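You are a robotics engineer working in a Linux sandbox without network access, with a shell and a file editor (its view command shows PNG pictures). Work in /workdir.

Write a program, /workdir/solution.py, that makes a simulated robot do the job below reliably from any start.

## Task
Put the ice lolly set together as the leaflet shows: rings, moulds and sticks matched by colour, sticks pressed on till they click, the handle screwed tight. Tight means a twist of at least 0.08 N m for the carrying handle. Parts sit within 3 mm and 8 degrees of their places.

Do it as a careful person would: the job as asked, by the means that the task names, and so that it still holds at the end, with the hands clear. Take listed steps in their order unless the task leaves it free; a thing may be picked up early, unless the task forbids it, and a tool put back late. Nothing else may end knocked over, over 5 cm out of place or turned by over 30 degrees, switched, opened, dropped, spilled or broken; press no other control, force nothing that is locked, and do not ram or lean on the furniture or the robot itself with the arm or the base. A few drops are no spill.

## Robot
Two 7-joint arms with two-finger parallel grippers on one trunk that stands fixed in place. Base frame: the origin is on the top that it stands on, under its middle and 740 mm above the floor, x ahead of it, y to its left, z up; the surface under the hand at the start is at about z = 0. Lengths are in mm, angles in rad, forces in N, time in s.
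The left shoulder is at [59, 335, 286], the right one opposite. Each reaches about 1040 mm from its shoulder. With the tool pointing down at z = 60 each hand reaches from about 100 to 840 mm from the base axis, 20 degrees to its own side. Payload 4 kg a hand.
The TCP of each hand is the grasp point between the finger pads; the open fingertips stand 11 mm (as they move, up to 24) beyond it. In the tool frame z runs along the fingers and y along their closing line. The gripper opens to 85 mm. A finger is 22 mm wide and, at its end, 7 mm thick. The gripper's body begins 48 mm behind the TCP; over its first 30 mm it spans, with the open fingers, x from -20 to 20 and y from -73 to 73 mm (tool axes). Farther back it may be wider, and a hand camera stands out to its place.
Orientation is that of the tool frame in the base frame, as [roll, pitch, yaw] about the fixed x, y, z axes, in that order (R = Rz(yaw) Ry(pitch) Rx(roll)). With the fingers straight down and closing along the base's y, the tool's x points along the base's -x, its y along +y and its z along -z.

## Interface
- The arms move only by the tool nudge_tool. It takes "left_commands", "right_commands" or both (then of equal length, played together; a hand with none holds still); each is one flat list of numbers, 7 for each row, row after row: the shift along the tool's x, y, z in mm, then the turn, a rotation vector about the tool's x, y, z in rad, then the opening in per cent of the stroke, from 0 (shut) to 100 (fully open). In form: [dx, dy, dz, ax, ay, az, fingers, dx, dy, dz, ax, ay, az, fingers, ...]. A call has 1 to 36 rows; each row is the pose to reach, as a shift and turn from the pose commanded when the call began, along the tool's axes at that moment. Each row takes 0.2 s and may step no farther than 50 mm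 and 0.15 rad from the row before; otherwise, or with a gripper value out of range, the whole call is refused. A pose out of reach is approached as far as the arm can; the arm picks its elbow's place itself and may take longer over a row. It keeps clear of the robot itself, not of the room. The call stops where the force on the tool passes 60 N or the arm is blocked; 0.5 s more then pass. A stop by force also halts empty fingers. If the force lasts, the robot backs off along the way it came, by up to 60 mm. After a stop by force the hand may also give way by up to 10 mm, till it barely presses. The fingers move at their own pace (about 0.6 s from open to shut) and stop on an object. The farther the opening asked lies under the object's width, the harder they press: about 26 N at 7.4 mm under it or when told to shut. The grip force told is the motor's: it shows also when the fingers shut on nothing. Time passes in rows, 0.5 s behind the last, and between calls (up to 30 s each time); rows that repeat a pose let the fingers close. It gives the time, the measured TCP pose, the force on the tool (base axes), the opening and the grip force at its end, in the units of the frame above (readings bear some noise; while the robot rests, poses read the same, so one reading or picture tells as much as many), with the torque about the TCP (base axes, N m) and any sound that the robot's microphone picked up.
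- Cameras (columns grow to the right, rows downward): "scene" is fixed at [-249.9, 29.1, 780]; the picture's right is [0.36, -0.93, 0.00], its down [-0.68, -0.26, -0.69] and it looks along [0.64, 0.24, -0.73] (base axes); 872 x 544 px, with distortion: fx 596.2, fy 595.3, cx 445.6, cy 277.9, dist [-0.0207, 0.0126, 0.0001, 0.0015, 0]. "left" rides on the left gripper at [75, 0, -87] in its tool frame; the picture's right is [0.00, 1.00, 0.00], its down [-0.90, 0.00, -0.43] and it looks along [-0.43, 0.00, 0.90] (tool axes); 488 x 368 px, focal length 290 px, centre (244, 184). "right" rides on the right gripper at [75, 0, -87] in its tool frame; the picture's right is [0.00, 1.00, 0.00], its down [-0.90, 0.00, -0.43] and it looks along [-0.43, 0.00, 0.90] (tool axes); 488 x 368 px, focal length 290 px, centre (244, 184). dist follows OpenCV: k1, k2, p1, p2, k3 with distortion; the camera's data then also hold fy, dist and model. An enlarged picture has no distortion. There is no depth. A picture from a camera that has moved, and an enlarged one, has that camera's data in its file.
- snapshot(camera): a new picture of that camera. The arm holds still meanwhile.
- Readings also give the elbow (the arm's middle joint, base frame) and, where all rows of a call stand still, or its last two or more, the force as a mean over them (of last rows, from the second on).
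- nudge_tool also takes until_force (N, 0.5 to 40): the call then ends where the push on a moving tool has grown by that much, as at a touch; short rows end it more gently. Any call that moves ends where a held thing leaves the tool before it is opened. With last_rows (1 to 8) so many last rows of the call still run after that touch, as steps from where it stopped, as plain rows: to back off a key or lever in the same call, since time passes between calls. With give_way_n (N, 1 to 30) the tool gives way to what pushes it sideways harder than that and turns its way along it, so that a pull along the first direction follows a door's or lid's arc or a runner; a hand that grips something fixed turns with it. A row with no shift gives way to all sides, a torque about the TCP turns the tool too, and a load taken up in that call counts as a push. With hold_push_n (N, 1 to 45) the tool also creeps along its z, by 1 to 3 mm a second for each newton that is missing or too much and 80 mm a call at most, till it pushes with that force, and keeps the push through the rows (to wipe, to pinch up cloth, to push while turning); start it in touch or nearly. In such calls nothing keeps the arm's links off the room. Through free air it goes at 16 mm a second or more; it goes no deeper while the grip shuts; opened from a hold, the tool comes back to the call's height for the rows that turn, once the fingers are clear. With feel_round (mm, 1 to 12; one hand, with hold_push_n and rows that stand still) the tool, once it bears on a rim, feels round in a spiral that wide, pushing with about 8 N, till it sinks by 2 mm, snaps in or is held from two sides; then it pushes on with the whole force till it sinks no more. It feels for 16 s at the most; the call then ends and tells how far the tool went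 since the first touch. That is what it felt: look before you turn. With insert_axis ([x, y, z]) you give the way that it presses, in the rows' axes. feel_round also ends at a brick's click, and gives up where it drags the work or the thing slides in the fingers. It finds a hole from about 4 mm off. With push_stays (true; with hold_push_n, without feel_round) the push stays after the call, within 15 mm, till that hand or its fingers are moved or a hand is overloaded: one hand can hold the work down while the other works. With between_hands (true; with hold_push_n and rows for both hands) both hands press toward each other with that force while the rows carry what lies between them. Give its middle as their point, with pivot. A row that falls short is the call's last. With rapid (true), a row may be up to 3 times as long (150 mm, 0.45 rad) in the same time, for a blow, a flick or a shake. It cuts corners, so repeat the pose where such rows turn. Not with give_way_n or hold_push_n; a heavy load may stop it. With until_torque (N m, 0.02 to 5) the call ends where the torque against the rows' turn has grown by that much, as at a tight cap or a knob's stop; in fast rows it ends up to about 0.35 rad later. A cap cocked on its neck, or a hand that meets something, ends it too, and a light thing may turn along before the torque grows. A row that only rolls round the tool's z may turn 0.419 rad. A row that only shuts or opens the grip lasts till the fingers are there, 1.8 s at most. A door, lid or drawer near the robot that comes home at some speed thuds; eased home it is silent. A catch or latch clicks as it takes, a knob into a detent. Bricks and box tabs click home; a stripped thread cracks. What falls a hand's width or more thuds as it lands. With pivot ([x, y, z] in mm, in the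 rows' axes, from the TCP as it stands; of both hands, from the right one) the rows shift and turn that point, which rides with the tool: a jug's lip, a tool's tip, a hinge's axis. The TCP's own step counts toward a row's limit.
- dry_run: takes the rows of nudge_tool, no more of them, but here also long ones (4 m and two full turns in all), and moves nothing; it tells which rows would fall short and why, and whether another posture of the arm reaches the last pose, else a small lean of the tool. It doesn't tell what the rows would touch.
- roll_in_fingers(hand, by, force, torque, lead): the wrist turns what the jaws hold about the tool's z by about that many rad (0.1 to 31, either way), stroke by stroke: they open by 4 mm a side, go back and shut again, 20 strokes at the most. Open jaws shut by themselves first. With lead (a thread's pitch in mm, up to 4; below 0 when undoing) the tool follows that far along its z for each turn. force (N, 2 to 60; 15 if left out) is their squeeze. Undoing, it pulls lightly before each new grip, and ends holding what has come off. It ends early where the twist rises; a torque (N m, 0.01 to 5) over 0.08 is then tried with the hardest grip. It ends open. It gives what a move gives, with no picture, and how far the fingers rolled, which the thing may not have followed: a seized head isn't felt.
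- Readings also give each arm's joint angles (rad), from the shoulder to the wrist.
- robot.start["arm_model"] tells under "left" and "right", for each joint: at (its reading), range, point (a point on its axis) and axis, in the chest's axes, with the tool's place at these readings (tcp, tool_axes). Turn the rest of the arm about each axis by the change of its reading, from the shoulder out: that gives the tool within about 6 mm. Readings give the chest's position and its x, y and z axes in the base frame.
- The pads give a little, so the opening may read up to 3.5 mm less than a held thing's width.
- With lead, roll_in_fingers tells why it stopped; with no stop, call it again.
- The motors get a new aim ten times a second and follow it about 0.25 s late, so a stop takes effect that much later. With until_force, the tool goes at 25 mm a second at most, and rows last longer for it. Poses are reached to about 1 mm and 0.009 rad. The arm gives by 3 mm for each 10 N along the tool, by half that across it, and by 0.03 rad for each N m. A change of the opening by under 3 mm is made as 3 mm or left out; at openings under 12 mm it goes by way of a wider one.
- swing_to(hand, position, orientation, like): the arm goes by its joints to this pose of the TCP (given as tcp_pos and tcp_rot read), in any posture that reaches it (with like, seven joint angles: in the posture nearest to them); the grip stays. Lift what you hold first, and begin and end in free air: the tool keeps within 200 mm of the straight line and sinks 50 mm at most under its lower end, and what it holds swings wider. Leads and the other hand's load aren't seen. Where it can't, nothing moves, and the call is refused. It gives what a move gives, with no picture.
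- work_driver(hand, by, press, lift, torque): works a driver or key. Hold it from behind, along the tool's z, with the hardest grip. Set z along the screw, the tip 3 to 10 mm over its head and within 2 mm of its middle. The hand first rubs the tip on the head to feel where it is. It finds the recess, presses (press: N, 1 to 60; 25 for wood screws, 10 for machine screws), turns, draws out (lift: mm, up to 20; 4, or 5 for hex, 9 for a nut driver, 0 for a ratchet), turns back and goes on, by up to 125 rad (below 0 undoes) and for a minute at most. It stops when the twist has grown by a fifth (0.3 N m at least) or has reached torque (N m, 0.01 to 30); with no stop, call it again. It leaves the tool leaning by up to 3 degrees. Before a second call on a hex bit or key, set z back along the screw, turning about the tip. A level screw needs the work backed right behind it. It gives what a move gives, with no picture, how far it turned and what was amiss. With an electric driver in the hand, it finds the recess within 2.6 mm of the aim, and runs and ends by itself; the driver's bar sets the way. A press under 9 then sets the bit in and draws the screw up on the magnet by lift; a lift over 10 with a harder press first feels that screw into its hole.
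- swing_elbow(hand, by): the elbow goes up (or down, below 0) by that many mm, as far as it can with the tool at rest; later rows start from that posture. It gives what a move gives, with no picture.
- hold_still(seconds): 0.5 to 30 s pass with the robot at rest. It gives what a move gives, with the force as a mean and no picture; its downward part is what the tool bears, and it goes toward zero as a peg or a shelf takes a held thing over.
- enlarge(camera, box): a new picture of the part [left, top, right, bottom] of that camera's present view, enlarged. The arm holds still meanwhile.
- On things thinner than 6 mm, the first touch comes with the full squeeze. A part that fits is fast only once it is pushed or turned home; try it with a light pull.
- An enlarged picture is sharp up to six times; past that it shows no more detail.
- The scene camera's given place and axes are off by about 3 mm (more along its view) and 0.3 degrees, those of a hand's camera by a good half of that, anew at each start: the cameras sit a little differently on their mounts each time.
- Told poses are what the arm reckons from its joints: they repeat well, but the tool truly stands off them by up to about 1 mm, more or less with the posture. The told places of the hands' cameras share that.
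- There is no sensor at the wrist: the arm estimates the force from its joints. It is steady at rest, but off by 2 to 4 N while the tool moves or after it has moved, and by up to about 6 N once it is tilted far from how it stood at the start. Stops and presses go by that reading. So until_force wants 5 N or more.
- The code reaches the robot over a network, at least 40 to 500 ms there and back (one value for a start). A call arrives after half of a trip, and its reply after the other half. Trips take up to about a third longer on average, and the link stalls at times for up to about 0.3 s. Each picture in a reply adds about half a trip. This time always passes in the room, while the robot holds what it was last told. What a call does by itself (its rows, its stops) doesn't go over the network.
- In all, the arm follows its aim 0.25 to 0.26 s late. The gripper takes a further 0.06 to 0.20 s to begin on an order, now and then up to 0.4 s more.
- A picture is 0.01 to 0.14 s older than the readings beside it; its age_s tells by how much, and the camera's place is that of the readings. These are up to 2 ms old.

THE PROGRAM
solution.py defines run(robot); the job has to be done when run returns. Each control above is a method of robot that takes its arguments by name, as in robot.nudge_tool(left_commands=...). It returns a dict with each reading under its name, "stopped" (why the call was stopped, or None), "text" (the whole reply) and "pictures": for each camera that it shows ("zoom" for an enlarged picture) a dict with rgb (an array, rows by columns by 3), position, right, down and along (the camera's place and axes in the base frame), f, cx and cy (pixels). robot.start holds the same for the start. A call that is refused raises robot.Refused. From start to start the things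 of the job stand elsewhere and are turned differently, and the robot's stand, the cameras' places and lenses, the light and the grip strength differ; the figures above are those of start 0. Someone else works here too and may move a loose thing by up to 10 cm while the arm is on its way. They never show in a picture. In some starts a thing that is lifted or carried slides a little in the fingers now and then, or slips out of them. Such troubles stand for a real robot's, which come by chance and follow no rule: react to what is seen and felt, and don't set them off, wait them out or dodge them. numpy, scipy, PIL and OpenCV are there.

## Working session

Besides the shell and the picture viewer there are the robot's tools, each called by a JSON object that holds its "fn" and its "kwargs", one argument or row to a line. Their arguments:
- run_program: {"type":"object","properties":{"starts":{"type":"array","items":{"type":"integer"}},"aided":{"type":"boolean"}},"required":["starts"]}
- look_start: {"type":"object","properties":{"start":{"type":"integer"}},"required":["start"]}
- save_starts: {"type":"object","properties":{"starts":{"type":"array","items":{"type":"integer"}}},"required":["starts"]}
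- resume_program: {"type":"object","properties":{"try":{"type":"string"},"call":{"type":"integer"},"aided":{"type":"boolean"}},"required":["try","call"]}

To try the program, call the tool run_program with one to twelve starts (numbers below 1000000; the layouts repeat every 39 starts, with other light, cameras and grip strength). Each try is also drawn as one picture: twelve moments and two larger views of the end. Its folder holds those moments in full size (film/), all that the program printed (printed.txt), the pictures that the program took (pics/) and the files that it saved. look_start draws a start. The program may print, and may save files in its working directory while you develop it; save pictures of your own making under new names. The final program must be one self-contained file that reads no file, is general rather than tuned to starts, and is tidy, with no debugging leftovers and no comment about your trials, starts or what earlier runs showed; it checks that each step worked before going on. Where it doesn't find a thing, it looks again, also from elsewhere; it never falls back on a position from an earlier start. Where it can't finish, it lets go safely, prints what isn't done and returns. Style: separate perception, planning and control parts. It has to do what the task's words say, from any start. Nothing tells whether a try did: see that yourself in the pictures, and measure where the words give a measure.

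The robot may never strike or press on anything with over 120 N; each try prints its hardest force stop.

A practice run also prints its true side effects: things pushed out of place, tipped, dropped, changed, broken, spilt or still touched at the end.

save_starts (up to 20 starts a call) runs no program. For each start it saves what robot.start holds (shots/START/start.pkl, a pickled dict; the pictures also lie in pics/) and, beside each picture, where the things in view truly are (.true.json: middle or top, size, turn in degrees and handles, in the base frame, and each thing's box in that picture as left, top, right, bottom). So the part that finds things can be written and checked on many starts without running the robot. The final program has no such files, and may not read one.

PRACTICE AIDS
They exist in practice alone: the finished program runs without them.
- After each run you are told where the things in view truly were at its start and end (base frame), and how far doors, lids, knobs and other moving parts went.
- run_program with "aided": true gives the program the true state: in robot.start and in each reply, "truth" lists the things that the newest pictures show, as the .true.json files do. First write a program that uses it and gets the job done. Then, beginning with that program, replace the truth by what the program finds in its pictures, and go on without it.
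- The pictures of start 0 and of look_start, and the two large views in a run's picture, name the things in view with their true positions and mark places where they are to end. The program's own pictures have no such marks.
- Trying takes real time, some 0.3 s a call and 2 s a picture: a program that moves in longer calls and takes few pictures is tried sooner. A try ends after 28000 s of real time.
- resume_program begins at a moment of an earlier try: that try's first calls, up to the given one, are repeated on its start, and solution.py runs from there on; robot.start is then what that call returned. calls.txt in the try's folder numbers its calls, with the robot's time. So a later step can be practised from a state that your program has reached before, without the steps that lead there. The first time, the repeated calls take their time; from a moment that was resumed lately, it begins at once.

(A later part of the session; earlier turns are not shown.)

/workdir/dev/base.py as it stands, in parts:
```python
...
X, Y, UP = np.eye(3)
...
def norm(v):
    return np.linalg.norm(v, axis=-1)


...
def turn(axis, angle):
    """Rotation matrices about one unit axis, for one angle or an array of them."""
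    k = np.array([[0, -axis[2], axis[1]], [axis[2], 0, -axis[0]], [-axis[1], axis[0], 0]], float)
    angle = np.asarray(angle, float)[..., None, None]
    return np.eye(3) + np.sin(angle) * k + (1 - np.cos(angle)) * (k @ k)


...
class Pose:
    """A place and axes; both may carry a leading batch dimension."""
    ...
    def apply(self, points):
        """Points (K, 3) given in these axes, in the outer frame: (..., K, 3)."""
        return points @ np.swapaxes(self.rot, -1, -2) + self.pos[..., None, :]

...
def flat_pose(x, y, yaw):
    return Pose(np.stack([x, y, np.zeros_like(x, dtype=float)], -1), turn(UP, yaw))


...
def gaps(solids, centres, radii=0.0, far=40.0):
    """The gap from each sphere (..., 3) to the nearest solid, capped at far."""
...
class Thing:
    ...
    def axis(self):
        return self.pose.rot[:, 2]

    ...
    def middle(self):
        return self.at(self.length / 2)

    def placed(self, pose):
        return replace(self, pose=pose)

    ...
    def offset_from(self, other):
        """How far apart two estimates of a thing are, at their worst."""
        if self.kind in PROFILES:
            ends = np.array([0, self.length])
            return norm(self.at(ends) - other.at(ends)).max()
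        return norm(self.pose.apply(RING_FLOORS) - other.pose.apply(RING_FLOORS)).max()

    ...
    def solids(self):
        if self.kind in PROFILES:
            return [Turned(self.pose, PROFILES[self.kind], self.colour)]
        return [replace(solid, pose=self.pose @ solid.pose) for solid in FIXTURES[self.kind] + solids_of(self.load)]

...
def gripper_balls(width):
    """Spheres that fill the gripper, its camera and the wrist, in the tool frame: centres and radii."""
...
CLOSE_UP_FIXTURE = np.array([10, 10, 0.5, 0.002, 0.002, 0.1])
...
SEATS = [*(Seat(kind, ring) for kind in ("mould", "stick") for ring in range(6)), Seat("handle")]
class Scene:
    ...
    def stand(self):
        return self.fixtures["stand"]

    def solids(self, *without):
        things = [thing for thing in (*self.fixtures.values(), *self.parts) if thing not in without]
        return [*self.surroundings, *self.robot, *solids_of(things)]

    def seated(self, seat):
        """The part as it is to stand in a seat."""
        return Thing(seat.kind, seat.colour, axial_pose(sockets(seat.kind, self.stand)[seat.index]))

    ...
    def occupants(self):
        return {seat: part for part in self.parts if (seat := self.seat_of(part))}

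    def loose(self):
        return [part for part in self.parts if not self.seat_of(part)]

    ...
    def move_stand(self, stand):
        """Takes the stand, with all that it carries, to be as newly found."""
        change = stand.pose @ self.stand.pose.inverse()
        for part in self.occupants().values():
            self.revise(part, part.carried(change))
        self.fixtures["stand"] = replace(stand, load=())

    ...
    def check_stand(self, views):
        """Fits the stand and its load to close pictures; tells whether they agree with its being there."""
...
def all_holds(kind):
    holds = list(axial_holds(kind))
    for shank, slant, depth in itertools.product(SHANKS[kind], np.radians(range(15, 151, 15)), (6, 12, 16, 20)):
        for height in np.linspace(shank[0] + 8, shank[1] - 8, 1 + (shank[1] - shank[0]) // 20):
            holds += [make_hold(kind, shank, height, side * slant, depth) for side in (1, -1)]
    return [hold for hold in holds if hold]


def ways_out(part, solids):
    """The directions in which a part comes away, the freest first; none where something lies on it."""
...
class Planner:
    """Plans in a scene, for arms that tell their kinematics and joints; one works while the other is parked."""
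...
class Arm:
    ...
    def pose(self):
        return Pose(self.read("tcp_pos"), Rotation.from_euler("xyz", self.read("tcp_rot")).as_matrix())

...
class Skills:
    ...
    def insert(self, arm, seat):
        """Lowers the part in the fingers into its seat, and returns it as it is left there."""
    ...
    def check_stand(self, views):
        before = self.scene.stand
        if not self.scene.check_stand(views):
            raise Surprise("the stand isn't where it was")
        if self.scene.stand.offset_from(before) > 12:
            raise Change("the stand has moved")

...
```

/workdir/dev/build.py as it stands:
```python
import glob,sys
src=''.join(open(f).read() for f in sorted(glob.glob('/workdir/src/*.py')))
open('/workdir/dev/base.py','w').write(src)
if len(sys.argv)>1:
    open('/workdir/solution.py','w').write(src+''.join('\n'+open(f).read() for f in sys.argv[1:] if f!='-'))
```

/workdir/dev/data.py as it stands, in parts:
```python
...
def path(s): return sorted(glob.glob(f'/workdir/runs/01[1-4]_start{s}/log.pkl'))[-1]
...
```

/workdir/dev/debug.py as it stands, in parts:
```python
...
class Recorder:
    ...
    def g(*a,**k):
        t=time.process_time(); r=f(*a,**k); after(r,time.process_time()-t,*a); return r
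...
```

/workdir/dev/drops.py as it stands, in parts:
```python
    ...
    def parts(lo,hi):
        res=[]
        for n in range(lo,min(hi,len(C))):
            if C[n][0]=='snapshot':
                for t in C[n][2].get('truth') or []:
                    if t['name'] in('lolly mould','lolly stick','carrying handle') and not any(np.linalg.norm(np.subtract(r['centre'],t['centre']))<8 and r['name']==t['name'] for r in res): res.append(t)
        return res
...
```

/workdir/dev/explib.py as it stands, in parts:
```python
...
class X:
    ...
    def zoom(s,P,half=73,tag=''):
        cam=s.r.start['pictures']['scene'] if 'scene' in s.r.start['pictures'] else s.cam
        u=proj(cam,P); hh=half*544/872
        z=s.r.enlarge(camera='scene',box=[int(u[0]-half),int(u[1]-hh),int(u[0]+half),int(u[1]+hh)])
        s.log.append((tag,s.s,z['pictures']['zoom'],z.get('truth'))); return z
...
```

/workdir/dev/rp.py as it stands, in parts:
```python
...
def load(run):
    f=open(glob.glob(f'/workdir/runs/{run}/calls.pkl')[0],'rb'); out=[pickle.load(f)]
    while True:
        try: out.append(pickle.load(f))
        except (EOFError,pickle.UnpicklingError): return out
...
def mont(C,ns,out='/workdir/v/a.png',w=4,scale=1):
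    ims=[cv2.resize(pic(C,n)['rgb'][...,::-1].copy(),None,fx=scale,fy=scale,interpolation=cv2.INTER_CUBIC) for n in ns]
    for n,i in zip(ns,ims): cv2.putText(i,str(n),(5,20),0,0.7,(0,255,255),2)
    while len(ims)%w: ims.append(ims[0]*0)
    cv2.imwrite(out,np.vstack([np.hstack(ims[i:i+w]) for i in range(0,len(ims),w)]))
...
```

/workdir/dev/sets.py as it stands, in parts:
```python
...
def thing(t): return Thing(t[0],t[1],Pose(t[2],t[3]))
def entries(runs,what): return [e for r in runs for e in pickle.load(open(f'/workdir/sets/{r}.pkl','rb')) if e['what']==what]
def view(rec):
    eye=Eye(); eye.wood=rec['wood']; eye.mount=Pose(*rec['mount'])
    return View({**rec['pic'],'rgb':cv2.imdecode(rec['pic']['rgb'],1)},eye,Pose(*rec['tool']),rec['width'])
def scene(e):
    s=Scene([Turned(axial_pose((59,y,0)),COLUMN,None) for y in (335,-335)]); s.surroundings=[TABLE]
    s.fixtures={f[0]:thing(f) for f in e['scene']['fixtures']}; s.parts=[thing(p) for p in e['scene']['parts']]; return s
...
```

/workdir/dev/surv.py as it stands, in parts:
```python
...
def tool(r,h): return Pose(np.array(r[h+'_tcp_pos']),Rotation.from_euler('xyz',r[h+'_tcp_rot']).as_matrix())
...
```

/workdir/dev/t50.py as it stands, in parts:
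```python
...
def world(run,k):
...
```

```bash
cd /workdir && python3 dev/drops.py $(ls runs/02*/calls.pkl | cut -d/ -f2); python3 -c "
import sys; sys.path.insert(0,'dev')
import rp
C=rp.load('023_start58'); ns=[n for n in range(417,455) if C[n][0]=='snapshot']; print(ns); rp.mont(C,ns[:6]+[ns[10],ns[11]],w=4)
for n in ns[:6]: print(n,[ (t['centre'],t['tilt']) for t in C[n][2]['truth'] if t['name']=='lolly stick' and t['centre'][2]>90])
"
```

```text
021_start30 363 nudge w8 after 18s at [272. 647. 143.] from grasp 426 to stand 304 -> [(' stick', [239.0, 679.0, 17.0], 72, 344)]
022_start51 90 nudge w36 after 4s at [520. 428. 185.] from grasp 111 to stand 122 -> [(' mould', [506.0, 237.0, 17.0], 87, 144)]
022_start51 439 swing w8 after 7s at [396. -76. 154.] from grasp 348 to stand 432 -> [(' stick', [405.0, 105.0, 19.0], 81, 251)]
022_start51 512 nudge w32 after 2s at [149.  37.  60.] from grasp 31 to stand 420 -> []
022_start61 342 swing w16 after 7s at [200.  24. 200.] from grasp 187 to stand 418 -> [('handle', [286.0, -83.0, 13.0], 87, 512)]
022_start61 399 swing w16 after 30s at [765. 417. 344.] from grasp 783 to stand 461 -> [('handle', [811.0, 275.0, 13.0], 87, 530)]
022_start61 623 swing w32 after 110s at [448. 356. 153.] from grasp 180 to stand 251 -> [('handle', [406.0, 346.0, 13.0], 87, 220)]
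023_start41 311 nudge w8 after 13s at [283. 588. 141.] from grasp 500 to stand 215 -> [(' stick', [322.0, 574.0, 23.0], 111, 192)]
023_start58 327 nudge w17 after 4s at [241. 335. 140.] from grasp 110 to stand 200 -> [(' stick', [121.0, 365.0, 23.0], 111, 321)]
023_start58 438 nudge w15 after 2s at [420. 423. 144.] from grasp 11 to stand 85 -> [(' stick', [456.0, 334.0, 33.0], 111, 17)]
023_start58 792 swing w32 after 96s at [254.  -4. 436.] from grasp 411 to stand 393 -> [('handle', [138.0, -102.0, 13.0], 87, 537)]
023_start58 847 nudge w32 after 3s at [ 195. -120.   86.] from grasp 55 to stand 523 -> []
023_start61 354 swing w16 after 13s at [444. 303. 140.] from grasp 411 to stand 187 -> [('handle', [388.0, 255.0, 13.0], 87, 192)]
023_start75 345 nudge w16 after 4s at [345. 666. 145.] from grasp 111 to stand 445 -> [(' stick', [530.0, 752.0, 18.0], 73, 556)]
[419, 425, 430, 433, 435, 441, 443, 445, 447, 449, 451, 453]
419 []
425 [([188.0, 347.0, 128.0], 111)]
430 [([437.0, 377.0, 192.0], 27)]
433 [([433.0, 392.0, 193.0], 16)]
435 [([431.0, 390.0, 106.0], 21)]
441 []
```

View /workdir/v/a.png

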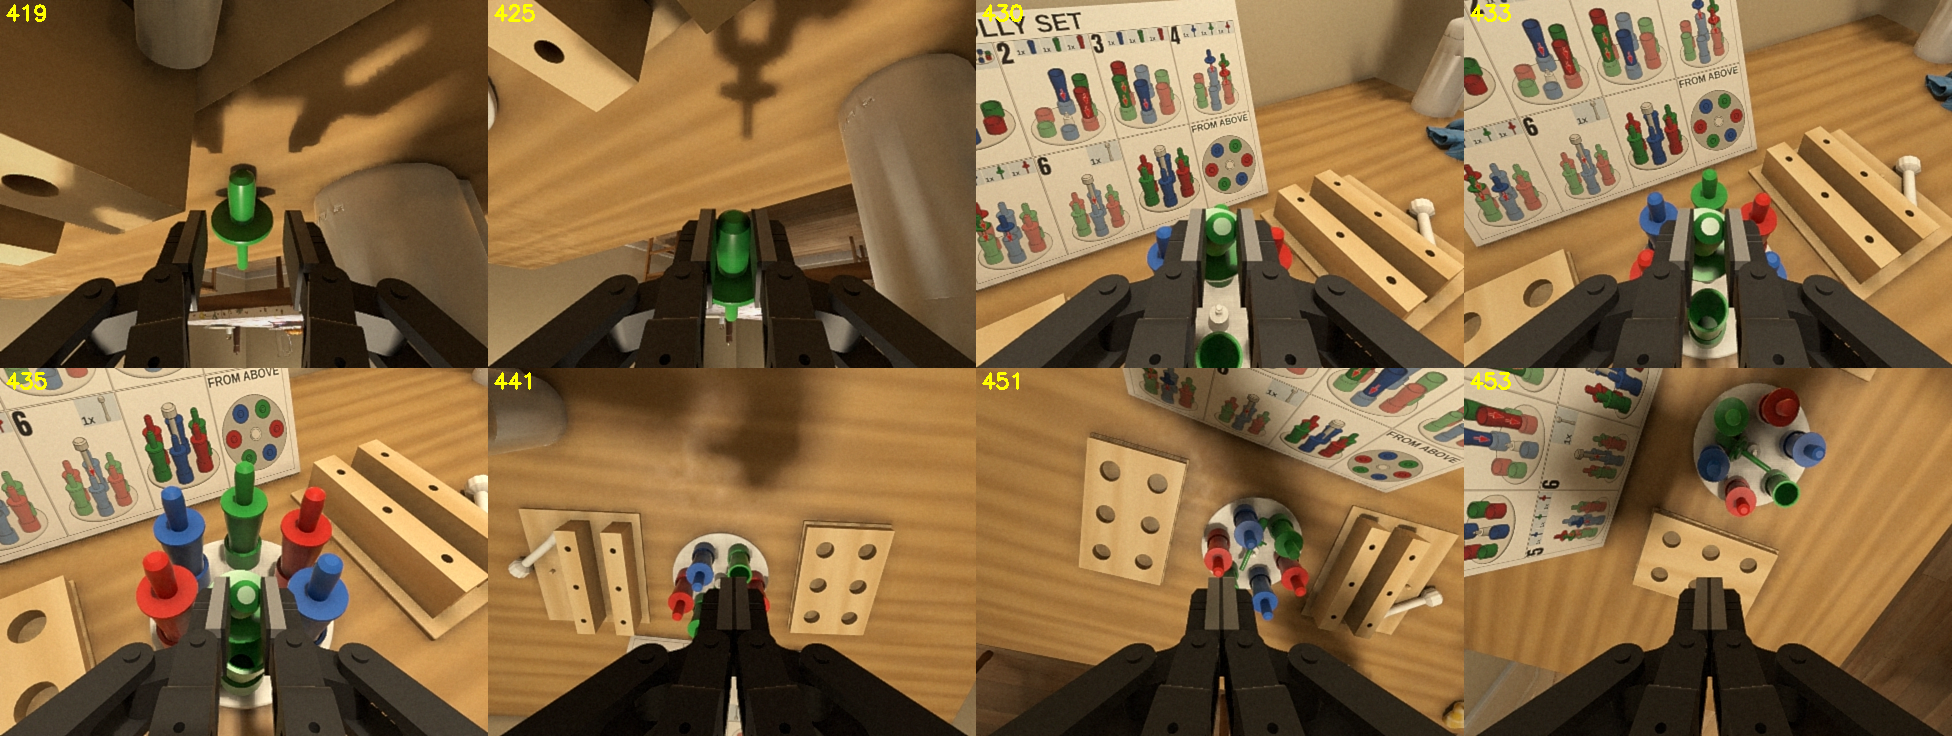

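```bash
cd /workdir && python3 - <<'E'
import re,glob,numpy as np
R=[]
for f in sorted(glob.glob('runs/02[123]_*/log.txt')):
    if '023_start48' in f: continue
    last=''
    for l in open(f):
        if l.startswith('PLAN') and 'None' not in l: last=l
        m=re.match(r'\s+held .* sup ([\d.]+) foot .* err \[(.*)\]',l)
        if m:
            e=np.linalg.norm(np.array(m[2].split(),float)); k=re.search('(mould|stick|handle)',last)[1]; sl=int(re.search(r'slant(-?\d+)',last)[1]); w=re.search(r' w(\d+)',last)[1]
            R.append((k,sl,w,float(m[1]),e,f[5:16]))
for key in sorted({r[:3] for r in R}):
    s=np.array([r[3:5] for r in R if r[:3]==key]); bad=[f'{r[3]:.2f}/{r[4]:.0f}' for r in R if r[:3]==key and (r[3]<0.6 or r[4]>5.5)]
    print(key,len(s),'sup med %.2f min %.2f'%(np.median(s[:,0]),s[:,0].min()),'err med %.1f'%np.median(s[:,1]),' '.join(bad[:14]))
E
export OMP_NUM_THREADS=1 OPENBLAS_NUM_THREADS=1; python3 dev/t50.py 023_start58 3
```

```text
('handle', -105, '14') 2 sup med 0.83 min 0.79 err med 1.9 
('handle', -90, '14') 4 sup med 0.86 min 0.65 err med 1.8 
('handle', -90, '31') 2 sup med 0.89 min 0.87 err med 1.8 
('handle', -60, '31') 64 sup med 0.72 min 0.18 err med 2.4 0.55/1 0.54/1 0.45/1 0.48/1 0.51/2 0.51/1 0.51/11 0.50/11 0.48/10 0.52/10 0.51/9 0.51/8 0.48/8 0.25/47
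('handle', -45, '14') 1 sup med 0.89 min 0.89 err med 1.3 
('handle', -45, '31') 17 sup med 0.90 min 0.45 err med 1.8 0.53/20 0.50/22 0.49/23 0.45/23
('handle', -30, '31') 31 sup med 0.83 min 0.48 err med 1.6 0.66/14 0.54/14 0.56/14 0.49/13 0.62/13 0.48/13 0.66/13 0.49/13
('handle', 0, '31') 5 sup med 0.72 min 0.67 err med 2.4 
('handle', 60, '20') 2 sup med 0.88 min 0.88 err med 1.7 
('handle', 75, '14') 2 sup med 0.89 min 0.88 err med 2.0 
('handle', 90, '14') 2 sup med 0.85 min 0.82 err med 1.0 
('handle', 105, '14') 2 sup med 0.88 min 0.86 err med 1.3 
('handle', 105, '20') 2 sup med 0.88 min 0.88 err med 3.1 
('mould', -120, '36') 4 sup med 0.73 min 0.70 err med 1.4 
('mould', -90, '36') 2 sup med 0.83 min 0.77 err med 1.0 
('mould', -45, '36') 21 sup med 0.84 min 0.63 err med 1.1 
('mould', -30, '36') 35 sup med 0.88 min 0.65 err med 1.5 
('mould', 0, '36') 321 sup med 0.85 min 0.58 err med 1.2 0.59/1 0.58/1 0.85/6 0.77/6 0.85/6
('mould', 90, '36') 2 sup med 0.87 min 0.85 err med 1.1 
('stick', -135, '8') 4 sup med 0.55 min 0.47 err med 3.2 0.47/1 0.47/1
('stick', -120, '15') 16 sup med 0.86 min 0.84 err med 1.3 
('stick', -120, '8') 2 sup med 0.34 min 0.31 err med 1.2 0.38/1 0.31/2
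('stick', -105, '15') 6 sup med 0.88 min 0.85 err med 1.4 
('stick', -105, '8') 2 sup med 0.50 min 0.50 err med 0.6 0.50/1 0.50/0
('stick', -75, '15') 15 sup med 0.83 min 0.51 err med 2.8 0.65/11 0.62/11 0.64/10 0.51/5
('stick', -75, '8') 4 sup med 0.65 min 0.64 err med 1.2 
('stick', -60, '15') 6 sup med 0.82 min 0.74 err med 1.1 
('stick', -60, '8') 2 sup med 0.61 min 0.60 err med 2.0 
('stick', -45, '15') 19 sup med 0.90 min 0.79 err med 1.6 
('stick', -30, '15') 57 sup med 0.86 min 0.59 err med 1.3 0.59/2
('stick', -15, '15') 51 sup med 0.84 min 0.69 err med 1.6 
('stick', 0, '15') 162 sup med 0.74 min 0.38 err med 1.4 0.59/2 0.50/1 0.59/2 0.57/3 0.56/3 0.56/2 0.43/2 0.58/1 0.57/1 0.47/1 0.38/1 0.55/1 0.55/1 0.56/1
('stick', 60, '8') 2 sup med 0.82 min 0.81 err med 0.6 
('stick', 75, '15') 34 sup med 0.60 min 0.00 err med 1.5 0.00/1 0.47/2 0.39/1 0.46/1 0.54/4 0.47/3 0.43/1 0.47/1 0.47/2 0.32/1 0.13/1 0.51/9 0.08/9 0.17/12
('stick', 75, '8') 2 sup med 0.86 min 0.85 err med 1.0 
('stick', 90, '8') 4 sup med 0.89 min 0.85 err med 1.2 
('stick', 105, '15') 8 sup med 0.76 min 0.72 err med 0.9 
('stick', 105, '8') 7 sup med 0.87 min 0.80 err med 1.1 
('stick', 120, '15') 6 sup med 0.70 min 0.47 err med 1.2 0.55/3 0.47/1
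('stick', 120, '8') 4 sup med 0.80 min 0.68 err med 1.8 
('stick', 150, '8') 4 sup med 0.84 min 0.81 err med 2.1 
10 [('handle', array([189., 147.,  17.]), array([-0.11, -0.99, -0.02])), ('green stick', array([457., 333.,  32.]), array([ 0.53, -0.77, -0.35]))]
transfer None 0
ways 11
ways 3
shove None 0
```

```bash
cd /workdir && cat start0/pics/000_scene.json | head -40; cat > solution.py <<'E'
import numpy as np, pickle, cv2
def run(robot):
    st=robot.start; out=[]
    print(list(st.keys()), {k:list(v.keys()) for k,v in (st.get('pictures') or {}).items()})
    r=robot.snapshot(camera='scene'); p=r['pictures']['scene']; out.append(p); print({k:v for k,v in p.items() if k!='rgb'})
    hand='left' if st['left_tcp_pos'][2]<st['right_tcp_pos'][2] else 'right'
    d=np.array(st[hand+'_tcp_pos'])-(0,0,60)-p['position']; z=d@p['along']
    u,v=p['cx']+p['f']*(d@p['right'])/z,p['cy']+p['f']*(d@p['down'])/z
    for w,h in ((109,68),(70,70),(55,80)):
        r=robot.enlarge(camera='scene',box=[int(u-w),int(v-h),int(u+w),int(v+h)]); q=r['pictures']['zoom']; out.append(q)
        print(q['rgb'].shape,{k:v for k,v in q.items() if k!='rgb'},r['text'][:300],r.get('t'))
    pickle.dump(out,open('zoom.pkl','wb'))
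E
grep -n '' runs/023_start58/calls.txt | sed -n '425,436p' | cut -c1-100
```

```text
{"position": [-249.9, 29.1, 780.0], "right": [0.3551, -0.9348, 0.0], "down": [-0.679, -0.2579, -0.6874], "along": [0.6426, 0.2441, -0.7263], "f": 596.2, "cx": 445.6, "cy": 277.9, "fy": 595.3, "dist": [-0.0207, 0.0126, 0.0001, 0.0015, 0], "model": "radial", "age_s": 0.115}425:425 994.5 s snapshot
426:426 998.5 s swing_to
427:427 1001.3 s swing_to
428:428 1004.4 s swing_to
429:429 1005.4 s swing_to
430:430 1005.5 s snapshot
431:431 1006.9 s nudge_tool
432:432 1008.1 s swing_to
433:433 1008.3 s snapshot
434:434 1013.3 s nudge_tool
435:435 1013.4 s snapshot
436:436 1015.4 s nudge_tool
```

{"fn": "resume_program", "kwargs": {
  "try": "023_start58",
  "call": 433,
  "aided": true
}}

```text
start 58: the program ran to its end; ended at 1009 s after 4 calls; force stops 0; side effects: lo stick4 is still touched; picture: runs/024_start58/film.png
truly, at the start (base frame, mm): lolly stand middle [441.0, 341.0, 22.0], turned -135.0 degrees; lolly mould middle [565.0, 466.0, 47.0], turned -135.0 degrees; lolly mould middle [567.0, 566.0, 47.0], turned -135.0 degrees; lolly mould middle [615.0, 416.0, 47.0], turned -135.0 degrees; lolly mould middle [478.0, 606.0, 17.0], turned -151.0 degrees; lolly mould middle [665.0, 467.0, 47.0], turned -135.0 degrees; lolly mould middle [616.0, 517.0, 47.0], turned -135.0 degrees; lolly stick middle [223.0, 223.0, 59.0], turned -135.0 degrees; lolly stick middle [322.0, 124.0, 59.0], turned -135.0 degrees; lolly stick middle [306.0, 325.0, 23.0], turned -177.0 degrees; lolly stick middle [371.0, 173.0, 59.0], turned -135.0 degrees; lolly stick middle [251.0, 373.0, 23.0], turned -136.0 degrees; lolly stick middle [272.0, 173.0, 59.0], turned -135.0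 degrees; carrying handle middle [190.0, 149.0, 17.0], turned -96.0 degrees; mould board middle [591.0, 491.0, 12.0], turned -135.0 degrees; stick board middle [272.0, 173.0, 30.0], turned -135.0 degrees
truly, at the end (base frame, mm): lolly stand middle [441.0, 341.0, 22.0], turned -135.0 degrees; lolly mould middle [400.0, 299.0, 49.0], turned 180.0 degrees; lolly mould middle [456.0, 283.0, 49.0], turned 170.0 degrees; lolly mould middle [499.0, 326.0, 49.0], turned -165.0 degrees; lolly mould middle [483.0, 383.0, 49.0], turned 59.0 degrees; lolly mould middle [426.0, 399.0, 49.0], turned 171.0 degrees; lolly mould middle [384.0, 357.0, 49.0], turned -120.0 degrees; lolly stick middle [483.0, 383.0, 82.0], turned -134.0 degrees; lolly stick middle [456.0, 283.0, 82.0], turned -120.0 degrees; lolly stick middle [384.0, 357.0, 82.0], turned -25.0 degrees; lolly stick middle [400.0, 299.0, 82.0], turned -105.0 degrees; lolly stick middle [433.0, 392.0, 193.0], turned 99.0 degrees; lolly stick middle [499.0, 326.0, 82.0], turned -75.0 degrees; carrying handle middle [189.0, 149.0, 17.0], turned -121.0 degrees; mould board middle [591.0, 491.0, 12.0], turned -135.0 degrees; stick board middle [272.0, 173.0, 30.0], turned -135.0 degrees
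['stopped', 'text', 't', 'left_tcp_pos', 'left_tcp_rot', 'left_contact_force', 'left_moment', 'left_grip_width', 'left_grasp_force', 'left_joint angles', 'left_elbow', 'right_tcp_pos', 'right_tcp_rot', 'right_contact_force', 'right_moment', 'right_grip_width', 'right_grasp_force', 'right_joint angles', 'right_elbow', 'chest position', 'chest axes', 'taken', 'truth', 'pictures', 'arm_model'] {'left': ['position', 'right', 'down', 'along', 'f', 'cx', 'cy', 'age_s', 'rgb']}
{'position': array([ 461.5, 1312.6,  861.5]), 'right': array([-0.9988,  0.0492,  0.    ]), 'down': array([ 0.0307,  0.6228, -0.7818]), 'along': array([-0.0384, -0.7808, -0.6236]), 'f': 729.2, 'cx': 445.6, 'cy': 277.9, 'fy': 728.1, 'dist': array([-0.0207,  0.0126,  0.0001,  0.0015,  0.    ]), 'model': 'radial', 'age_s': 0.049}
(545, 872, 3) {'position': array([ 461.5, 1312.6,  861.5]), 'right': array([-0.9988,  0.0492,  0.    ]), 'down': array([ 0.0307,  0.6228, -0.7818]), 'along': array([-0.0384, -0.7808, -0.6236]), 'f': 2914.5, 'cx': 450.6, 'cy': 344.2, 'age_s': 0.029} 4.00 times; it has an f, cx and cy of its own None
(545, 872, 3) {'position': array([ 461.5, 1312.6,  861.5]), 'right': array([-0.9988,  0.0492,  0.    ]), 'down': array([ 0.0307,  0.6228, -0.7818]), 'along': array([-0.0384, -0.7808, -0.6236]), 'f': 2832.2, 'cx': 450.0, 'cy': 342.1, 'age_s': 0.033} 3.88 times; it has an f, cx and cy of its own None
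(545, 872, 3) {'position': array([ 461.5, 1312.6,  861.5]), 'right': array([-0.9988,  0.0492,  0.    ]), 'down': array([ 0.0307,  0.6228, -0.7818]), 'along': array([-0.0384, -0.7808, -0.6236]), 'f': 2478.1, 'cx': 448.2, 'cy': 333.4, 'age_s': 0.047} 3.40 times; it has an f, cx and cy of its own None
```

```bash
cd /workdir && python3 - <<'E'
import pickle,json,cv2,numpy as np
Z=pickle.load(open('runs/024_start58/zoom.pkl','rb'))
cv2.imwrite('v/a.png',np.hstack([Z[0]['rgb'][:544],Z[1]['rgb'][:544]])[...,::-1])
for s in range(39):
    j=json.load(open(f'shots/{s}/pics/000_scene.json')); print(s,np.round(j['position']).astype(int).tolist(),round(j['f']),end=' | ')
E
```

```text
0 [-250, 29, 780] 596 | 1 [653, 1190, 959] 729 | 2 [-116, 108, 873] 552 | 3 [-1, 42, 1092] 653 | 4 [656, 865, 670] 645 | 5 [407, 966, 588] 729 | 6 [-260, 209, 716] 601 | 7 [271, 1569, 1106] 729 | 8 [-261, 61, 754] 618 | 9 [-784, 27, 1350] 729 | 10 [406, 990, 684] 729 | 11 [499, 895, 711] 658 | 12 [546, 1584, 1113] 729 | 13 [578, 997, 1113] 729 | 14 [-243, 162, 777] 640 | 15 [418, 1051, 629] 697 | 16 [502, 996, 631] 729 | 17 [-388, 213, 672] 638 | 18 [89, -112, 1017] 647 | 19 [-308, 238, 1163] 729 | 20 [-146, 174, 859] 594 | 21 [-200, 65, 787] 562 | 22 [620, 981, 627] 729 | 23 [450, 956, 654] 729 | 24 [564, 1614, 1016] 729 | 25 [-234, 49, 733] 561 | 26 [-174, 154, 863] 614 | 27 [-171, -366, 799] 688 | 28 [-728, 99, 1387] 729 | 29 [20, -783, 348] 729 | 30 [-298, 42, 654] 613 | 31 [-220, 216, 790] 597 | 32 [-177, 60, 702] 596 | 33 [-294, 159, 749] 552 | 34 [-285, 175, 769] 599 | 35 [-142, 96, 808] 570 | 36 [-598, -194, 804] 729 | 37 [434, 931, 625] 641 | 38 [-296, 142, 724] 611 | 
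```

View /workdir/v/a.png

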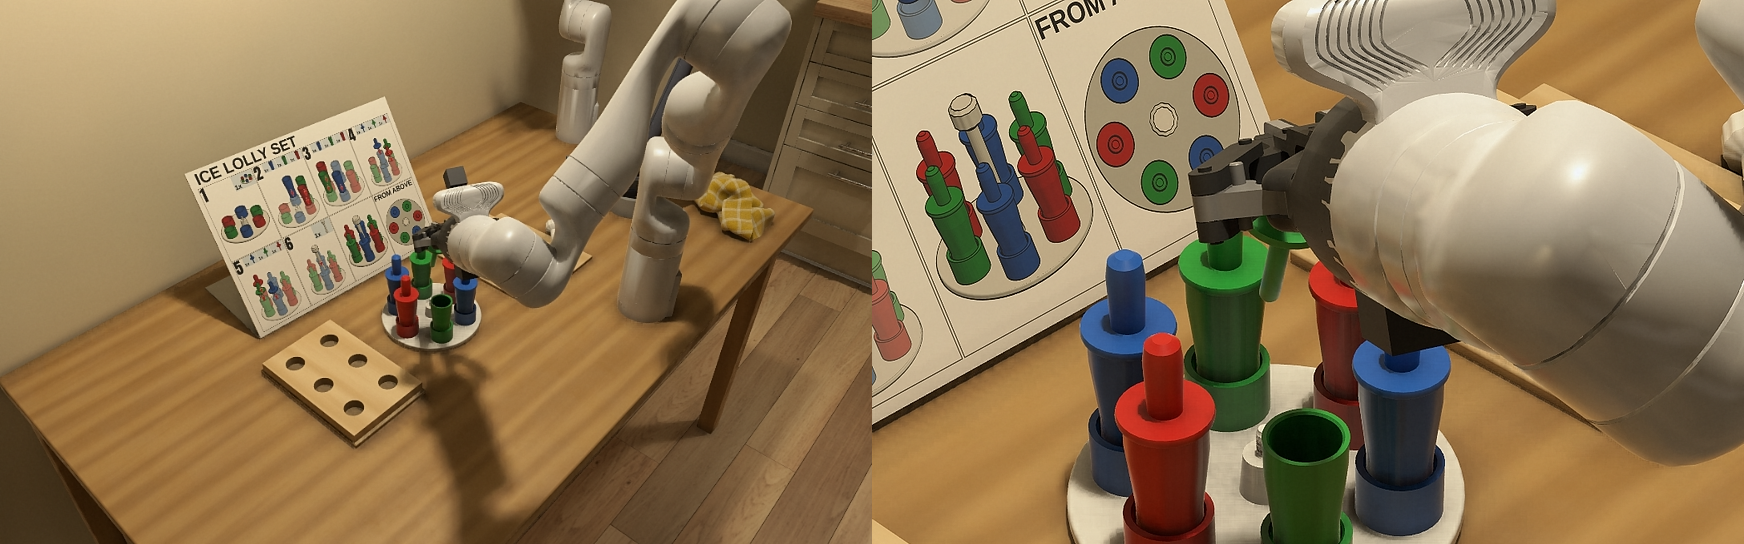

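```bash
cd /workdir && python3 - <<'E'
import re,glob,numpy as np
R=[]
for f in sorted(glob.glob('runs/02[123]_*/log.txt')):
    if '023_start48' in f: continue
    cur=None;w=None
    for l in open(f):
        m=re.search(r' w ([\d.]+)',l)
        if m and l.startswith('   #'): w=float(m[1])
        if l.startswith('PLAN') and 'None' not in l:
            cur=dict(k=re.search('(mould|stick|handle)',l)[1],sl=int(re.search(r'slant(-?\d+)',l)[1]),w=[],e=[],s=[],f=f[5:16],t=l.split()[1]); R.append(cur)
        m=re.match(r'\s+held .* sup ([\d.]+) foot .* err \[(.*)\]',l)
        if m: cur['w'].append(w); cur['e'].append(round(np.linalg.norm(np.array(m[2].split(),float)))); cur['s'].append(float(m[1]))
n=0
for r in R:
    if r['w'] and (np.ptp(r['w'])>0.35 or max(r['e'])>5): print(r['f'],r['t'],r['k'],r['sl'],'w',r['w'][:7],'e',r['e'][:7],'s',r['s'][:7]); n+=1
print(n,len(R))
E
cat > dev/t51.py <<'E'
import sys; sys.path.insert(0,'/workdir/dev')
from t50 import *
sc,arms=world('023_start58',3); pl=Planner(sc,arms)
for s in SEATS:
    if s.kind=='mould' and s not in sc.occupants(): sc.parts.append(sc.seated(s)); print('added',s)
p=[p for p in sc.loose() if p.kind=='stick'][0]; so=sc.solids(p)
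print(p.middle.round(),p.axis.round(2),[w.round(2) for w in ways_out(p,so)])
res=[]
for h in all_holds('stick'):
    spins=np.radians(np.arange(0,360,7.5)); tools=p.pose@Pose(np.zeros((len(spins),3)),turn(UP,spins))@h.tool
    tools=tools[tools.rot[:,2,2]<-0.5]
    if not len(tools.pos): continue
    c,r=gripper_balls(h.width+7); g=gaps(so,tools.apply(c)+2*UP,r); k=g.min(-1).argmax(); b=g[k].argmin()
    res.append((g[k].min(),np.degrees(h.slant),h.width,h.tool.pos.round(),tools.rot[k,:,2].round(2),c[b].round(),h.cost))
for x in sorted(res,key=lambda x:-x[0])[:8]: print(x)
E
export OMP_NUM_THREADS=1 OPENBLAS_NUM_THREADS=1; python3 dev/t51.py
```

```text
021_start30 1023s handle -60 w [31.7, 31.7, 31.7, 31.2, 31.2] e [3, 2, 2, 2, 2] s [0.78, 0.8, 0.85, 0.78, 0.88]
021_start5/ 388s stick 0 w [16.4, 16.4, 16.0] e [1, 2, 1] s [0.75, 0.68, 0.6]
021_start5/ 642s handle 0 w [31.6, 31.6, 31.2, 31.2, 31.2] e [2, 2, 3, 2, 2] s [0.92, 0.68, 0.75, 0.72, 0.67]
022_start39 924s handle -30 w [31.3, 31.3, 31.3, 31.3, 31.3, 31.3, 31.3] e [2, 1, 14, 14, 14, 13, 13] s [0.91, 0.88, 0.66, 0.54, 0.56, 0.49, 0.62]
022_start45 339s mould 0 w [36.4, 35.6, 35.6] e [2, 3, 3] s [0.9, 0.88, 0.86]
022_start55 815s stick -75 w [16.8, 16.8, 16.3, 16.3, 16.3] e [1, 2, 11, 11, 10] s [0.93, 0.84, 0.65, 0.62, 0.64]
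022_start55 921s handle -60 w [32.0, 31.6, 31.6, 31.6, 31.6] e [2, 2, 2, 1, 1] s [0.87, 0.51, 0.66, 0.51, 0.66]
022_start61 479s stick -75 w [16.8, 16.3, 16.3] e [1, 2, 1] s [0.85, 0.85, 0.79]
022_start61 1061s handle -60 w [31.6, 31.6, 31.6, 31.6, 31.6, 31.6, 31.6] e [0, 11, 11, 10, 10, 9, 8] s [0.93, 0.51, 0.5, 0.48, 0.52, 0.51, 0.51]
022_start61 1716s handle -60 w [31.6, 31.6, 31.6, 31.6, 31.6, 31.6, 31.6] e [3, 3, 2, 2, 2, 6, 6] s [0.9, 0.73, 0.72, 0.8, 0.72, 0.62, 0.53]
022_start74 553s stick 75 w [16.7, 16.3, 16.3] e [1, 4, 3] s [0.75, 0.54, 0.47]
022_start74 922s stick -75 w [16.7, 16.3, 16.3] e [2, 3, 2] s [0.91, 0.81, 0.84]
022_start74 1056s handle -30 w [31.9, 31.5, 31.5, 31.5, 31.5] e [1, 1, 1, 1, 2] s [0.85, 0.89, 0.68, 0.89, 0.68]
022_start75 919s handle -45 w [32.0, 32.0, 32.0, 32.0, 32.0, 32.0, 32.0] e [1, 2, 2, 20, 22, 23, 23] s [0.93, 0.89, 0.85, 0.53, 0.5, 0.49, 0.45]
023_start41 336s mould 0 w [35.3, 35.3, 35.3, 34.7, 34.7, 34.7] e [1, 0, 4, 1, 1, 1] s [0.9, 0.63, 0.84, 0.86, 0.86, 0.83]
023_start45 175s mould 0 w [34.8, 34.8, 34.8, 34.8, 34.8] e [6, 5, 5, 4, 5] s [0.85, 0.63, 0.75, 0.67, 0.73]
023_start45 301s mould 0 w [34.8, 34.8, 34.8, 34.8, 34.8, 34.8, 34.8] e [6, 6, 4, 4, 4, 4, 4] s [0.77, 0.85, 0.88, 0.83, 0.79, 0.86, 0.8]
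023_start45 650s mould 0 w [35.6, 34.8, 34.8] e [2, 2, 1] s [0.9, 0.88, 0.86]
023_start52 355s mould -30 w [36.0, 36.0, 36.0, 36.0, 35.2] e [1, 1, 1, 1, 2] s [0.89, 0.9, 0.8, 0.9, 0.77]
023_start58 938s stick 75 w [16.8, 15.1, 15.1, 14.8] e [2, 9, 9, 12] s [0.73, 0.51, 0.08, 0.17]
023_start61 300s mould -30 w [36.4, 36.0, 36.0] e [2, 1, 2] s [0.9, 0.88, 0.86]
023_start75 147s mould 0 w [36.0, 35.5, 35.5] e [1, 1, 1] s [0.89, 0.87, 0.86]
22 317
added Seat(kind='mould', index=1)
[457. 333.  32.] [ 0.53 -0.77 -0.35] [array([0., 0., 1.]), array([-0.2 ,  0.2 ,  0.96])]
(np.float32(-3.125), np.float64(105.00000000000001), 8, array([19.,  0.,  7.]), array([ 0.04,  0.14, -0.99]), array([ -6., -47., -54.]), np.float64(0.9386672388837178))
(np.float32(-3.125), np.float64(-105.00000000000001), 8, array([-19.,   0.,   7.]), array([ 0.04,  0.14, -0.99]), array([  6.,  47., -54.]), np.float64(0.938667238883717))
(np.float32(-3.375), np.float64(105.00000000000001), 8, array([15.,  0.,  8.]), array([ 0.04,  0.14, -0.99]), array([ -6., -47., -54.]), np.float64(0.12042213177991411))
(np.float32(-3.375), np.float64(-105.00000000000001), 8, array([-15.,   0.,   8.]), array([ 0.04,  0.14, -0.99]), array([  6.,  47., -54.]), np.float64(0.12042213177991361))
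(np.float32(-4.2020483), np.float64(119.99999999999999), 8, array([17.,  0., 16.]), array([ 0.17, -0.08, -0.98]), array([ -6.,  38., -40.]), np.float64(0.5694866181766833))
(np.float32(-4.2020483), np.float64(-119.99999999999999), 8, array([-17.,   0.,  16.]), array([ 0.17, -0.08, -0.98]), array([  6., -38., -40.]), np.float64(0.5694866181766822))
(np.float32(-5.375), np.float64(105.00000000000001), 8, array([ 6.,  0., 10.]), array([ 0.14,  0.21, -0.97]), array([  6.,  47., -54.]), np.float64(0.0))
(np.float32(-5.375), np.float64(-105.00000000000001), 8, array([-6.,  0., 10.]), array([ 0.14,  0.21, -0.97]), array([ -6., -47., -54.]), np.float64(0.0))
```

```bash
cd /workdir && cat dev/dump.py dev/sets.py dev/t44.py; ls -la sets | head -20; df -h /workdir | tail -1
```

```text
# replays a run with its own program and dumps the inputs of the close-up fits
import sys,os,pickle,tempfile,numpy as np
sys.path.insert(0,'/workdir/dev'); import rp
run=sys.argv[1]; C=rp.load(run)
src=open(f'/workdir/runs/{run}/solution.py').read().split('# ---- development hooks')[0]
import types; M=types.ModuleType('M'); sys.modules['M']=M; exec(compile(src,'s','exec'),M.__dict__)
import cv2; cv2.setNumThreads(1)
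R=rp.Replay(C); out=[]
def th(t): return (t.kind,t.colour,t.pose.pos,t.pose.rot)
def scene(): 
    s=J.scene; return dict(fixtures=[th(f) for f in s.fixtures.values()],parts=[th(p) for p in s.parts])
look=M.Skills.look
def look2(s,arm):
    v=look(s,arm); v.rec=dict(run=run,n=R.n,hand=arm.hand,tool=(arm.pose.pos,arm.pose.rot),width=arm.width,wood=v.eye.wood,mount=(v.eye.mount.pos,v.eye.mount.rot),pic=C[R.n][2]['pictures'][arm.hand],truth=C[R.n][2].get('truth'),held=arm.held and th(arm.held)); return v
M.Skills.look=look2
ch=M.check_held
def ch2(h,v,tool,ar):
    e=dict(what='held',thing=th(h),views=[v.rec],scene=scene(),caller=sys._getframe(2).f_code.co_name); r=ch(h,v,tool,ar); e['result']=r and th(r); out.append(e); return r
M.check_held=ch2
cp=M.Scene.check_part
def cp2(s,p,vs):
    e=dict(what='part',thing=th(p),views=[v.rec for v in vs],scene=scene(),caller=sys._getframe(1).f_code.co_name); r=cp(s,p,vs); e['result']=r and th(r); out.append(e); return r
M.Scene.check_part=cp2
cs=M.Scene.check_stand
def cs2(s,vs):
    e=dict(what='stand',thing=th(s.stand),views=[v.rec for v in vs],scene=scene(),caller=sys._getframe(1).f_code.co_name); r=cs(s,vs); e['result']=r and th(s.stand); out.append(e); return r
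M.Scene.check_stand=cs2
M.print=lambda *a,**k:None
J=M.Job(R)
try: J.work()
except (rp.Done,AssertionError) as e: print(run,'ended',R.n,len(C),repr(e))
pickle.dump(out,open(f'/workdir/sets/{run}.pkl','wb')); print(run,len(out))
import pickle,cv2,numpy as np,base as B
from base import *
cv2.setNumThreads(1); np.set_printoptions(suppress=True,linewidth=200)
N={'stand':'lolly stand','mould':'lolly mould','stick':'lolly stick','handle':'carrying handle'}
def thing(t): return Thing(t[0],t[1],Pose(t[2],t[3]))
def entries(runs,what): return [e for r in runs for e in pickle.load(open(f'/workdir/sets/{r}.pkl','rb')) if e['what']==what]
def view(rec):
    eye=Eye(); eye.wood=rec['wood']; eye.mount=Pose(*rec['mount'])
    return View({**rec['pic'],'rgb':cv2.imdecode(rec['pic']['rgb'],1)},eye,Pose(*rec['tool']),rec['width'])
def scene(e):
    s=Scene([Turned(axial_pose((59,y,0)),COLUMN,None) for y in (335,-335)]); s.surroundings=[TABLE]
    s.fixtures={f[0]:thing(f) for f in e['scene']['fixtures']}; s.parts=[thing(p) for p in e['scene']['parts']]; return s
def true_held(e):
    rec=e['views'][0]; tool=Pose(*rec['tool']); h=thing(e['thing'])
    T=[t for t in rec['truth'] or [] if t['name']==N[h.kind] and norm(t['centre']-tool.pos)<85]
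    if not T: return None
    t=min(T,key=lambda t:norm(t['centre']-h.carried(tool).middle)); c=tool.local(np.array(t['centre'],float))
    a=np.radians(np.arange(0,360,0.25)); ax=np.stack([np.sin(a),0*a,np.cos(a)],-1)
    grip=np.array([0,0,10.])-c
    miss=norm(np.cross(ax,grip))
    cost=np.abs(np.degrees(np.arccos(np.clip((ax@tool.rot.T)[:,2],-1,1)))-t.get('tilt',0))+0.3*np.maximum(miss-12,0)+0.02*np.degrees(np.arccos(np.clip(ax@h.axis,-1,1)))
    k=ax[cost.argmin()]; return h.placed(axial_pose(c-h.length/2*k,k))
def draw(v,things,cols=((0,255,255),(255,0,255),(255,255,0)),scale=1.5,label=''):
    im=cv2.resize(v.rgb[...,::-1].astype(np.uint8),None,fx=scale,fy=scale,interpolation=cv2.INTER_CUBIC)
    for t,c in zip(things,cols):
        for s in (t.solids if t else []):
            if s.tint:
                for p in (v.project(s.outline(v.camera.pos)[0])+0.5)*scale:
                    if np.abs(p).max()<5000: cv2.circle(im,tuple(int(x) for x in p),1,c,-1)
    cv2.putText(im,label,(5,20),0,0.6,(0,255,255),2); return im
def save(ims,w=3,out='/workdir/v/a.png'):
    while len(ims)%w: ims.append(ims[0]*0)
    cv2.imwrite(out,np.vstack([np.hstack(ims[i:i+w]) for i in range(0,len(ims),w)]))
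import sys,glob; sys.path.insert(0,'dev')
from sets import *
for run in [f.split('/')[-1][:-4] for f in sorted(glob.glob('sets/02*.pkl'))]:
    prev=None
    for e in entries([run],'held'):
        T=true_held(e); rec=e['views'][0]; h=thing(e['thing']); r=thing(e['result'])
        if T is None: continue
        if e['caller']=='take': prev=h
        if prev is not None and T.offset_from(prev)>4.5 and not (run=='022_start61' and rec['n']>589):
            tool=Pose(*rec['tool']); ang=lambda t:np.degrees(np.arctan2(t.axis[0],-t.axis[2]))
            print(run[9:],rec['n'],T.kind,e['caller'][:5],f'slant {ang(prev):.0f}->{ang(T):.0f} dmid',(T.middle-prev.middle).round(),'down',(tool.rot[2]*-1).round(1),f'est err {r.offset_from(T):.1f}')
        elif r.offset_from(T)>4.5 and T.kind!='handle': print(run[9:],rec['n'],T.kind,e['caller'][:5],f'   EST ERR {r.offset_from(T):.1f}')
        prev=T
total 380604
drwxr-xr-x  2 agent agent     4096 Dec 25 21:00 .
drwxr-xr-x 10 agent agent     4096 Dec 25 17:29 ..
-rw-r--r--  1 agent agent 18607897 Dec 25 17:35 017_start11.pkl
-rw-r--r--  1 agent agent 26863507 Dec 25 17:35 017_start12.pkl
-rw-r--r--  1 agent agent 22199688 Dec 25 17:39 017_start2.pkl
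-rw-r--r--  1 agent agent 15825732 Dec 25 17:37 017_start5.pkl
-rw-r--r--  1 agent agent 20640834 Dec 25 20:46 021_start11.pkl
-rw-r--r--  1 agent agent 25151265 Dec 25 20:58 021_start30.pkl
-rw-r--r--  1 agent agent 25635026 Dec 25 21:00 021_start5.pkl
-rw-r--r--  1 agent agent 23387302 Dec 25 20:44 021_start9.pkl
-rw-r--r--  1 agent agent 33783677 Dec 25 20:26 022_start39.pkl
-rw-r--r--  1 agent agent 22513732 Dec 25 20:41 022_start43.pkl
-rw-r--r--  1 agent agent 20889324 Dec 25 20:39 022_start45.pkl
-rw-r--r--  1 agent agent 30786748 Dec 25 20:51 022_start51.pkl
-rw-r--r--  1 agent agent 25607961 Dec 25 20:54 022_start55.pkl
-rw-r--r--  1 agent agent 27811574 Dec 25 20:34 022_start61.pkl
-rw-r--r--  1 agent agent 24598544 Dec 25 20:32 022_start74.pkl
-rw-r--r--  1 agent agent 25406480 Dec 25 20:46 022_start75.pkl
/dev/vda        252G  5.2G   76G   7% /
```

```bash
cd /workdir && export OMP_NUM_THREADS=1 OPENBLAS_NUM_THREADS=1; (for r in 48 52 67 41; do timeout 280 python3 dev/dump.py 023_start$r; done > /tmp/a.txt 2>&1 &  for r in 61 45; do timeout 400 python3 dev/dump.py 023_start$r; done > /tmp/b.txt 2>&1; wait); cat /tmp/a.txt /tmp/b.txt
```

```text
Still running in the background as job /tmp/bash_jobs.1000/a22bd5062115 (pid 8553).
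```

```bash
cd /workdir && sleep 200; cat /tmp/a.txt /tmp/b.txt; ls sets | grep 023
```

```text
023_start48 273
023_start52 151
023_start67 141
023_start41 145
023_start61 130
023_start45 164
023_start41.pkl
023_start45.pkl
023_start48.pkl
023_start52.pkl
023_start61.pkl
023_start67.pkl
```

```bash
cd /workdir && export OMP_NUM_THREADS=1 OPENBLAS_NUM_THREADS=1; python3 dev/build.py; cat > dev/t52.py <<'E'
import sys,glob; sys.path.insert(0,'dev')
from sets import *
V={'loose':CLOSE_UP_FIXTURE,'t.5':np.array([.5,.5,.3,.002,.002,.006]),'t.25':np.array([.25,.25,.2,.002,.002,.003]),'t.12':np.array([.12,.12,.1,.001,.001,.0015])}
for run in sys.argv[1:]:
    E=[e for e in entries([run],'stand') if e['caller']=='check_stand'][:44]; cur={k:thing(E[0]['thing']) for k in V}; out={k:[] for k in V}; sup={k:[] for k in V}
    for e in E:
        vs=[view(r) for r in e['views']]; T=[t for t in e['views'][-1]['truth'] if t['name']=='lolly stand']
        for k,spread in V.items():
            s=scene(e); s.move_stand(cur[k]); B.CLOSE_UP_FIXTURE=spread; s.check_stand(vs); cur[k]=s.stand
            if T:
                yaw=np.radians(T[0]['yaw']); y0=np.arctan2(s.stand.pose.rot[1,0],s.stand.pose.rot[0,0]); yaw+=np.pi*round((y0-yaw)/np.pi)
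                out[k].append(s.stand.offset_from(s.stand.placed(flat_pose(*np.array(T[0]['centre'][:2],float),yaw)))); sup[k].append(s.stand.support)
    print(run,' | '.join(f'{k} med {np.median(o):.1f} max {np.sort(o)[-3:].round(1)} dsup {max(np.subtract(sup["loose"],sup[k])):.2f}' for k,o in out.items()),flush=True)
E
(python3 dev/t52.py 023_start48 023_start52 023_start67 022_start55 > /tmp/a.txt 2>&1 & python3 dev/t52.py 023_start61 023_start45 022_start75 021_start30 > /tmp/b.txt 2>&1; wait); cat /tmp/a.txt /tmp/b.txt
```

```text
023_start48 loose med 6.2 max [6.7 8.1 8.5] dsup 0.00 | t.5 med 4.1 max [5.4 5.4 5.4] dsup 0.28 | t.25 med 2.1 max [3.7 3.9 3.9] dsup 0.28 | t.12 med 2.0 max [2.5 2.6 3. ] dsup 0.42
023_start52 loose med 2.2 max [5.3 5.6 5.6] dsup 0.00 | t.5 med 2.1 max [3.3 3.3 4.4] dsup 0.12 | t.25 med 2.0 max [2.3 2.4 2.4] dsup 0.09 | t.12 med 0.8 max [1.1 1.3 1.4] dsup 0.12
023_start67 loose med 2.9 max [3.7 3.9 4.4] dsup 0.00 | t.5 med 2.8 max [3.3 3.3 3.4] dsup 0.02 | t.25 med 2.4 max [2.8 2.8 2.8] dsup 0.03 | t.12 med 1.9 max [2.1 2.2 2.4] dsup 0.07
022_start55 loose med 2.1 max [3.9 3.9 4.2] dsup 0.00 | t.5 med 2.1 max [3.5 3.7 3.9] dsup 0.02 | t.25 med 2.2 max [3.5 3.6 3.7] dsup 0.03 | t.12 med 2.1 max [3.2 3.3 3.3] dsup 0.11
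023_start61 loose med 3.3 max [4.3 4.3 4.7] dsup 0.00 | t.5 med 3.0 max [3.6 3.7 3.9] dsup 0.07 | t.25 med 2.6 max [3.  3.  3.2] dsup 0.07 | t.12 med 2.1 max [2.9 2.9 3.4] dsup 0.28
023_start45 loose med 2.1 max [2.9 2.9 2.9] dsup 0.00 | t.5 med 2.2 max [2.7 2.8 2.9] dsup 0.01 | t.25 med 2.1 max [2.7 2.8 2.8] dsup 0.04 | t.12 med 2.0 max [2.6 2.7 2.8] dsup 0.09
022_start75 loose med 2.2 max [3.7 3.8 7.7] dsup 0.00 | t.5 med 2.2 max [3.  3.  3.2] dsup 0.03 | t.25 med 2.0 max [2.5 2.5 2.8] dsup 0.09 | t.12 med 1.2 max [1.5 1.6 1.6] dsup 0.08
021_start30 loose med 2.1 max [3.1 6.4 6.6] dsup 0.00 | t.5 med 1.9 max [2.8 2.9 3.1] dsup 0.06 | t.25 med 1.7 max [2.5 2.6 2.9] dsup 0.13 | t.12 med 1.1 max [2.  2.  2.3] dsup 0.10
```

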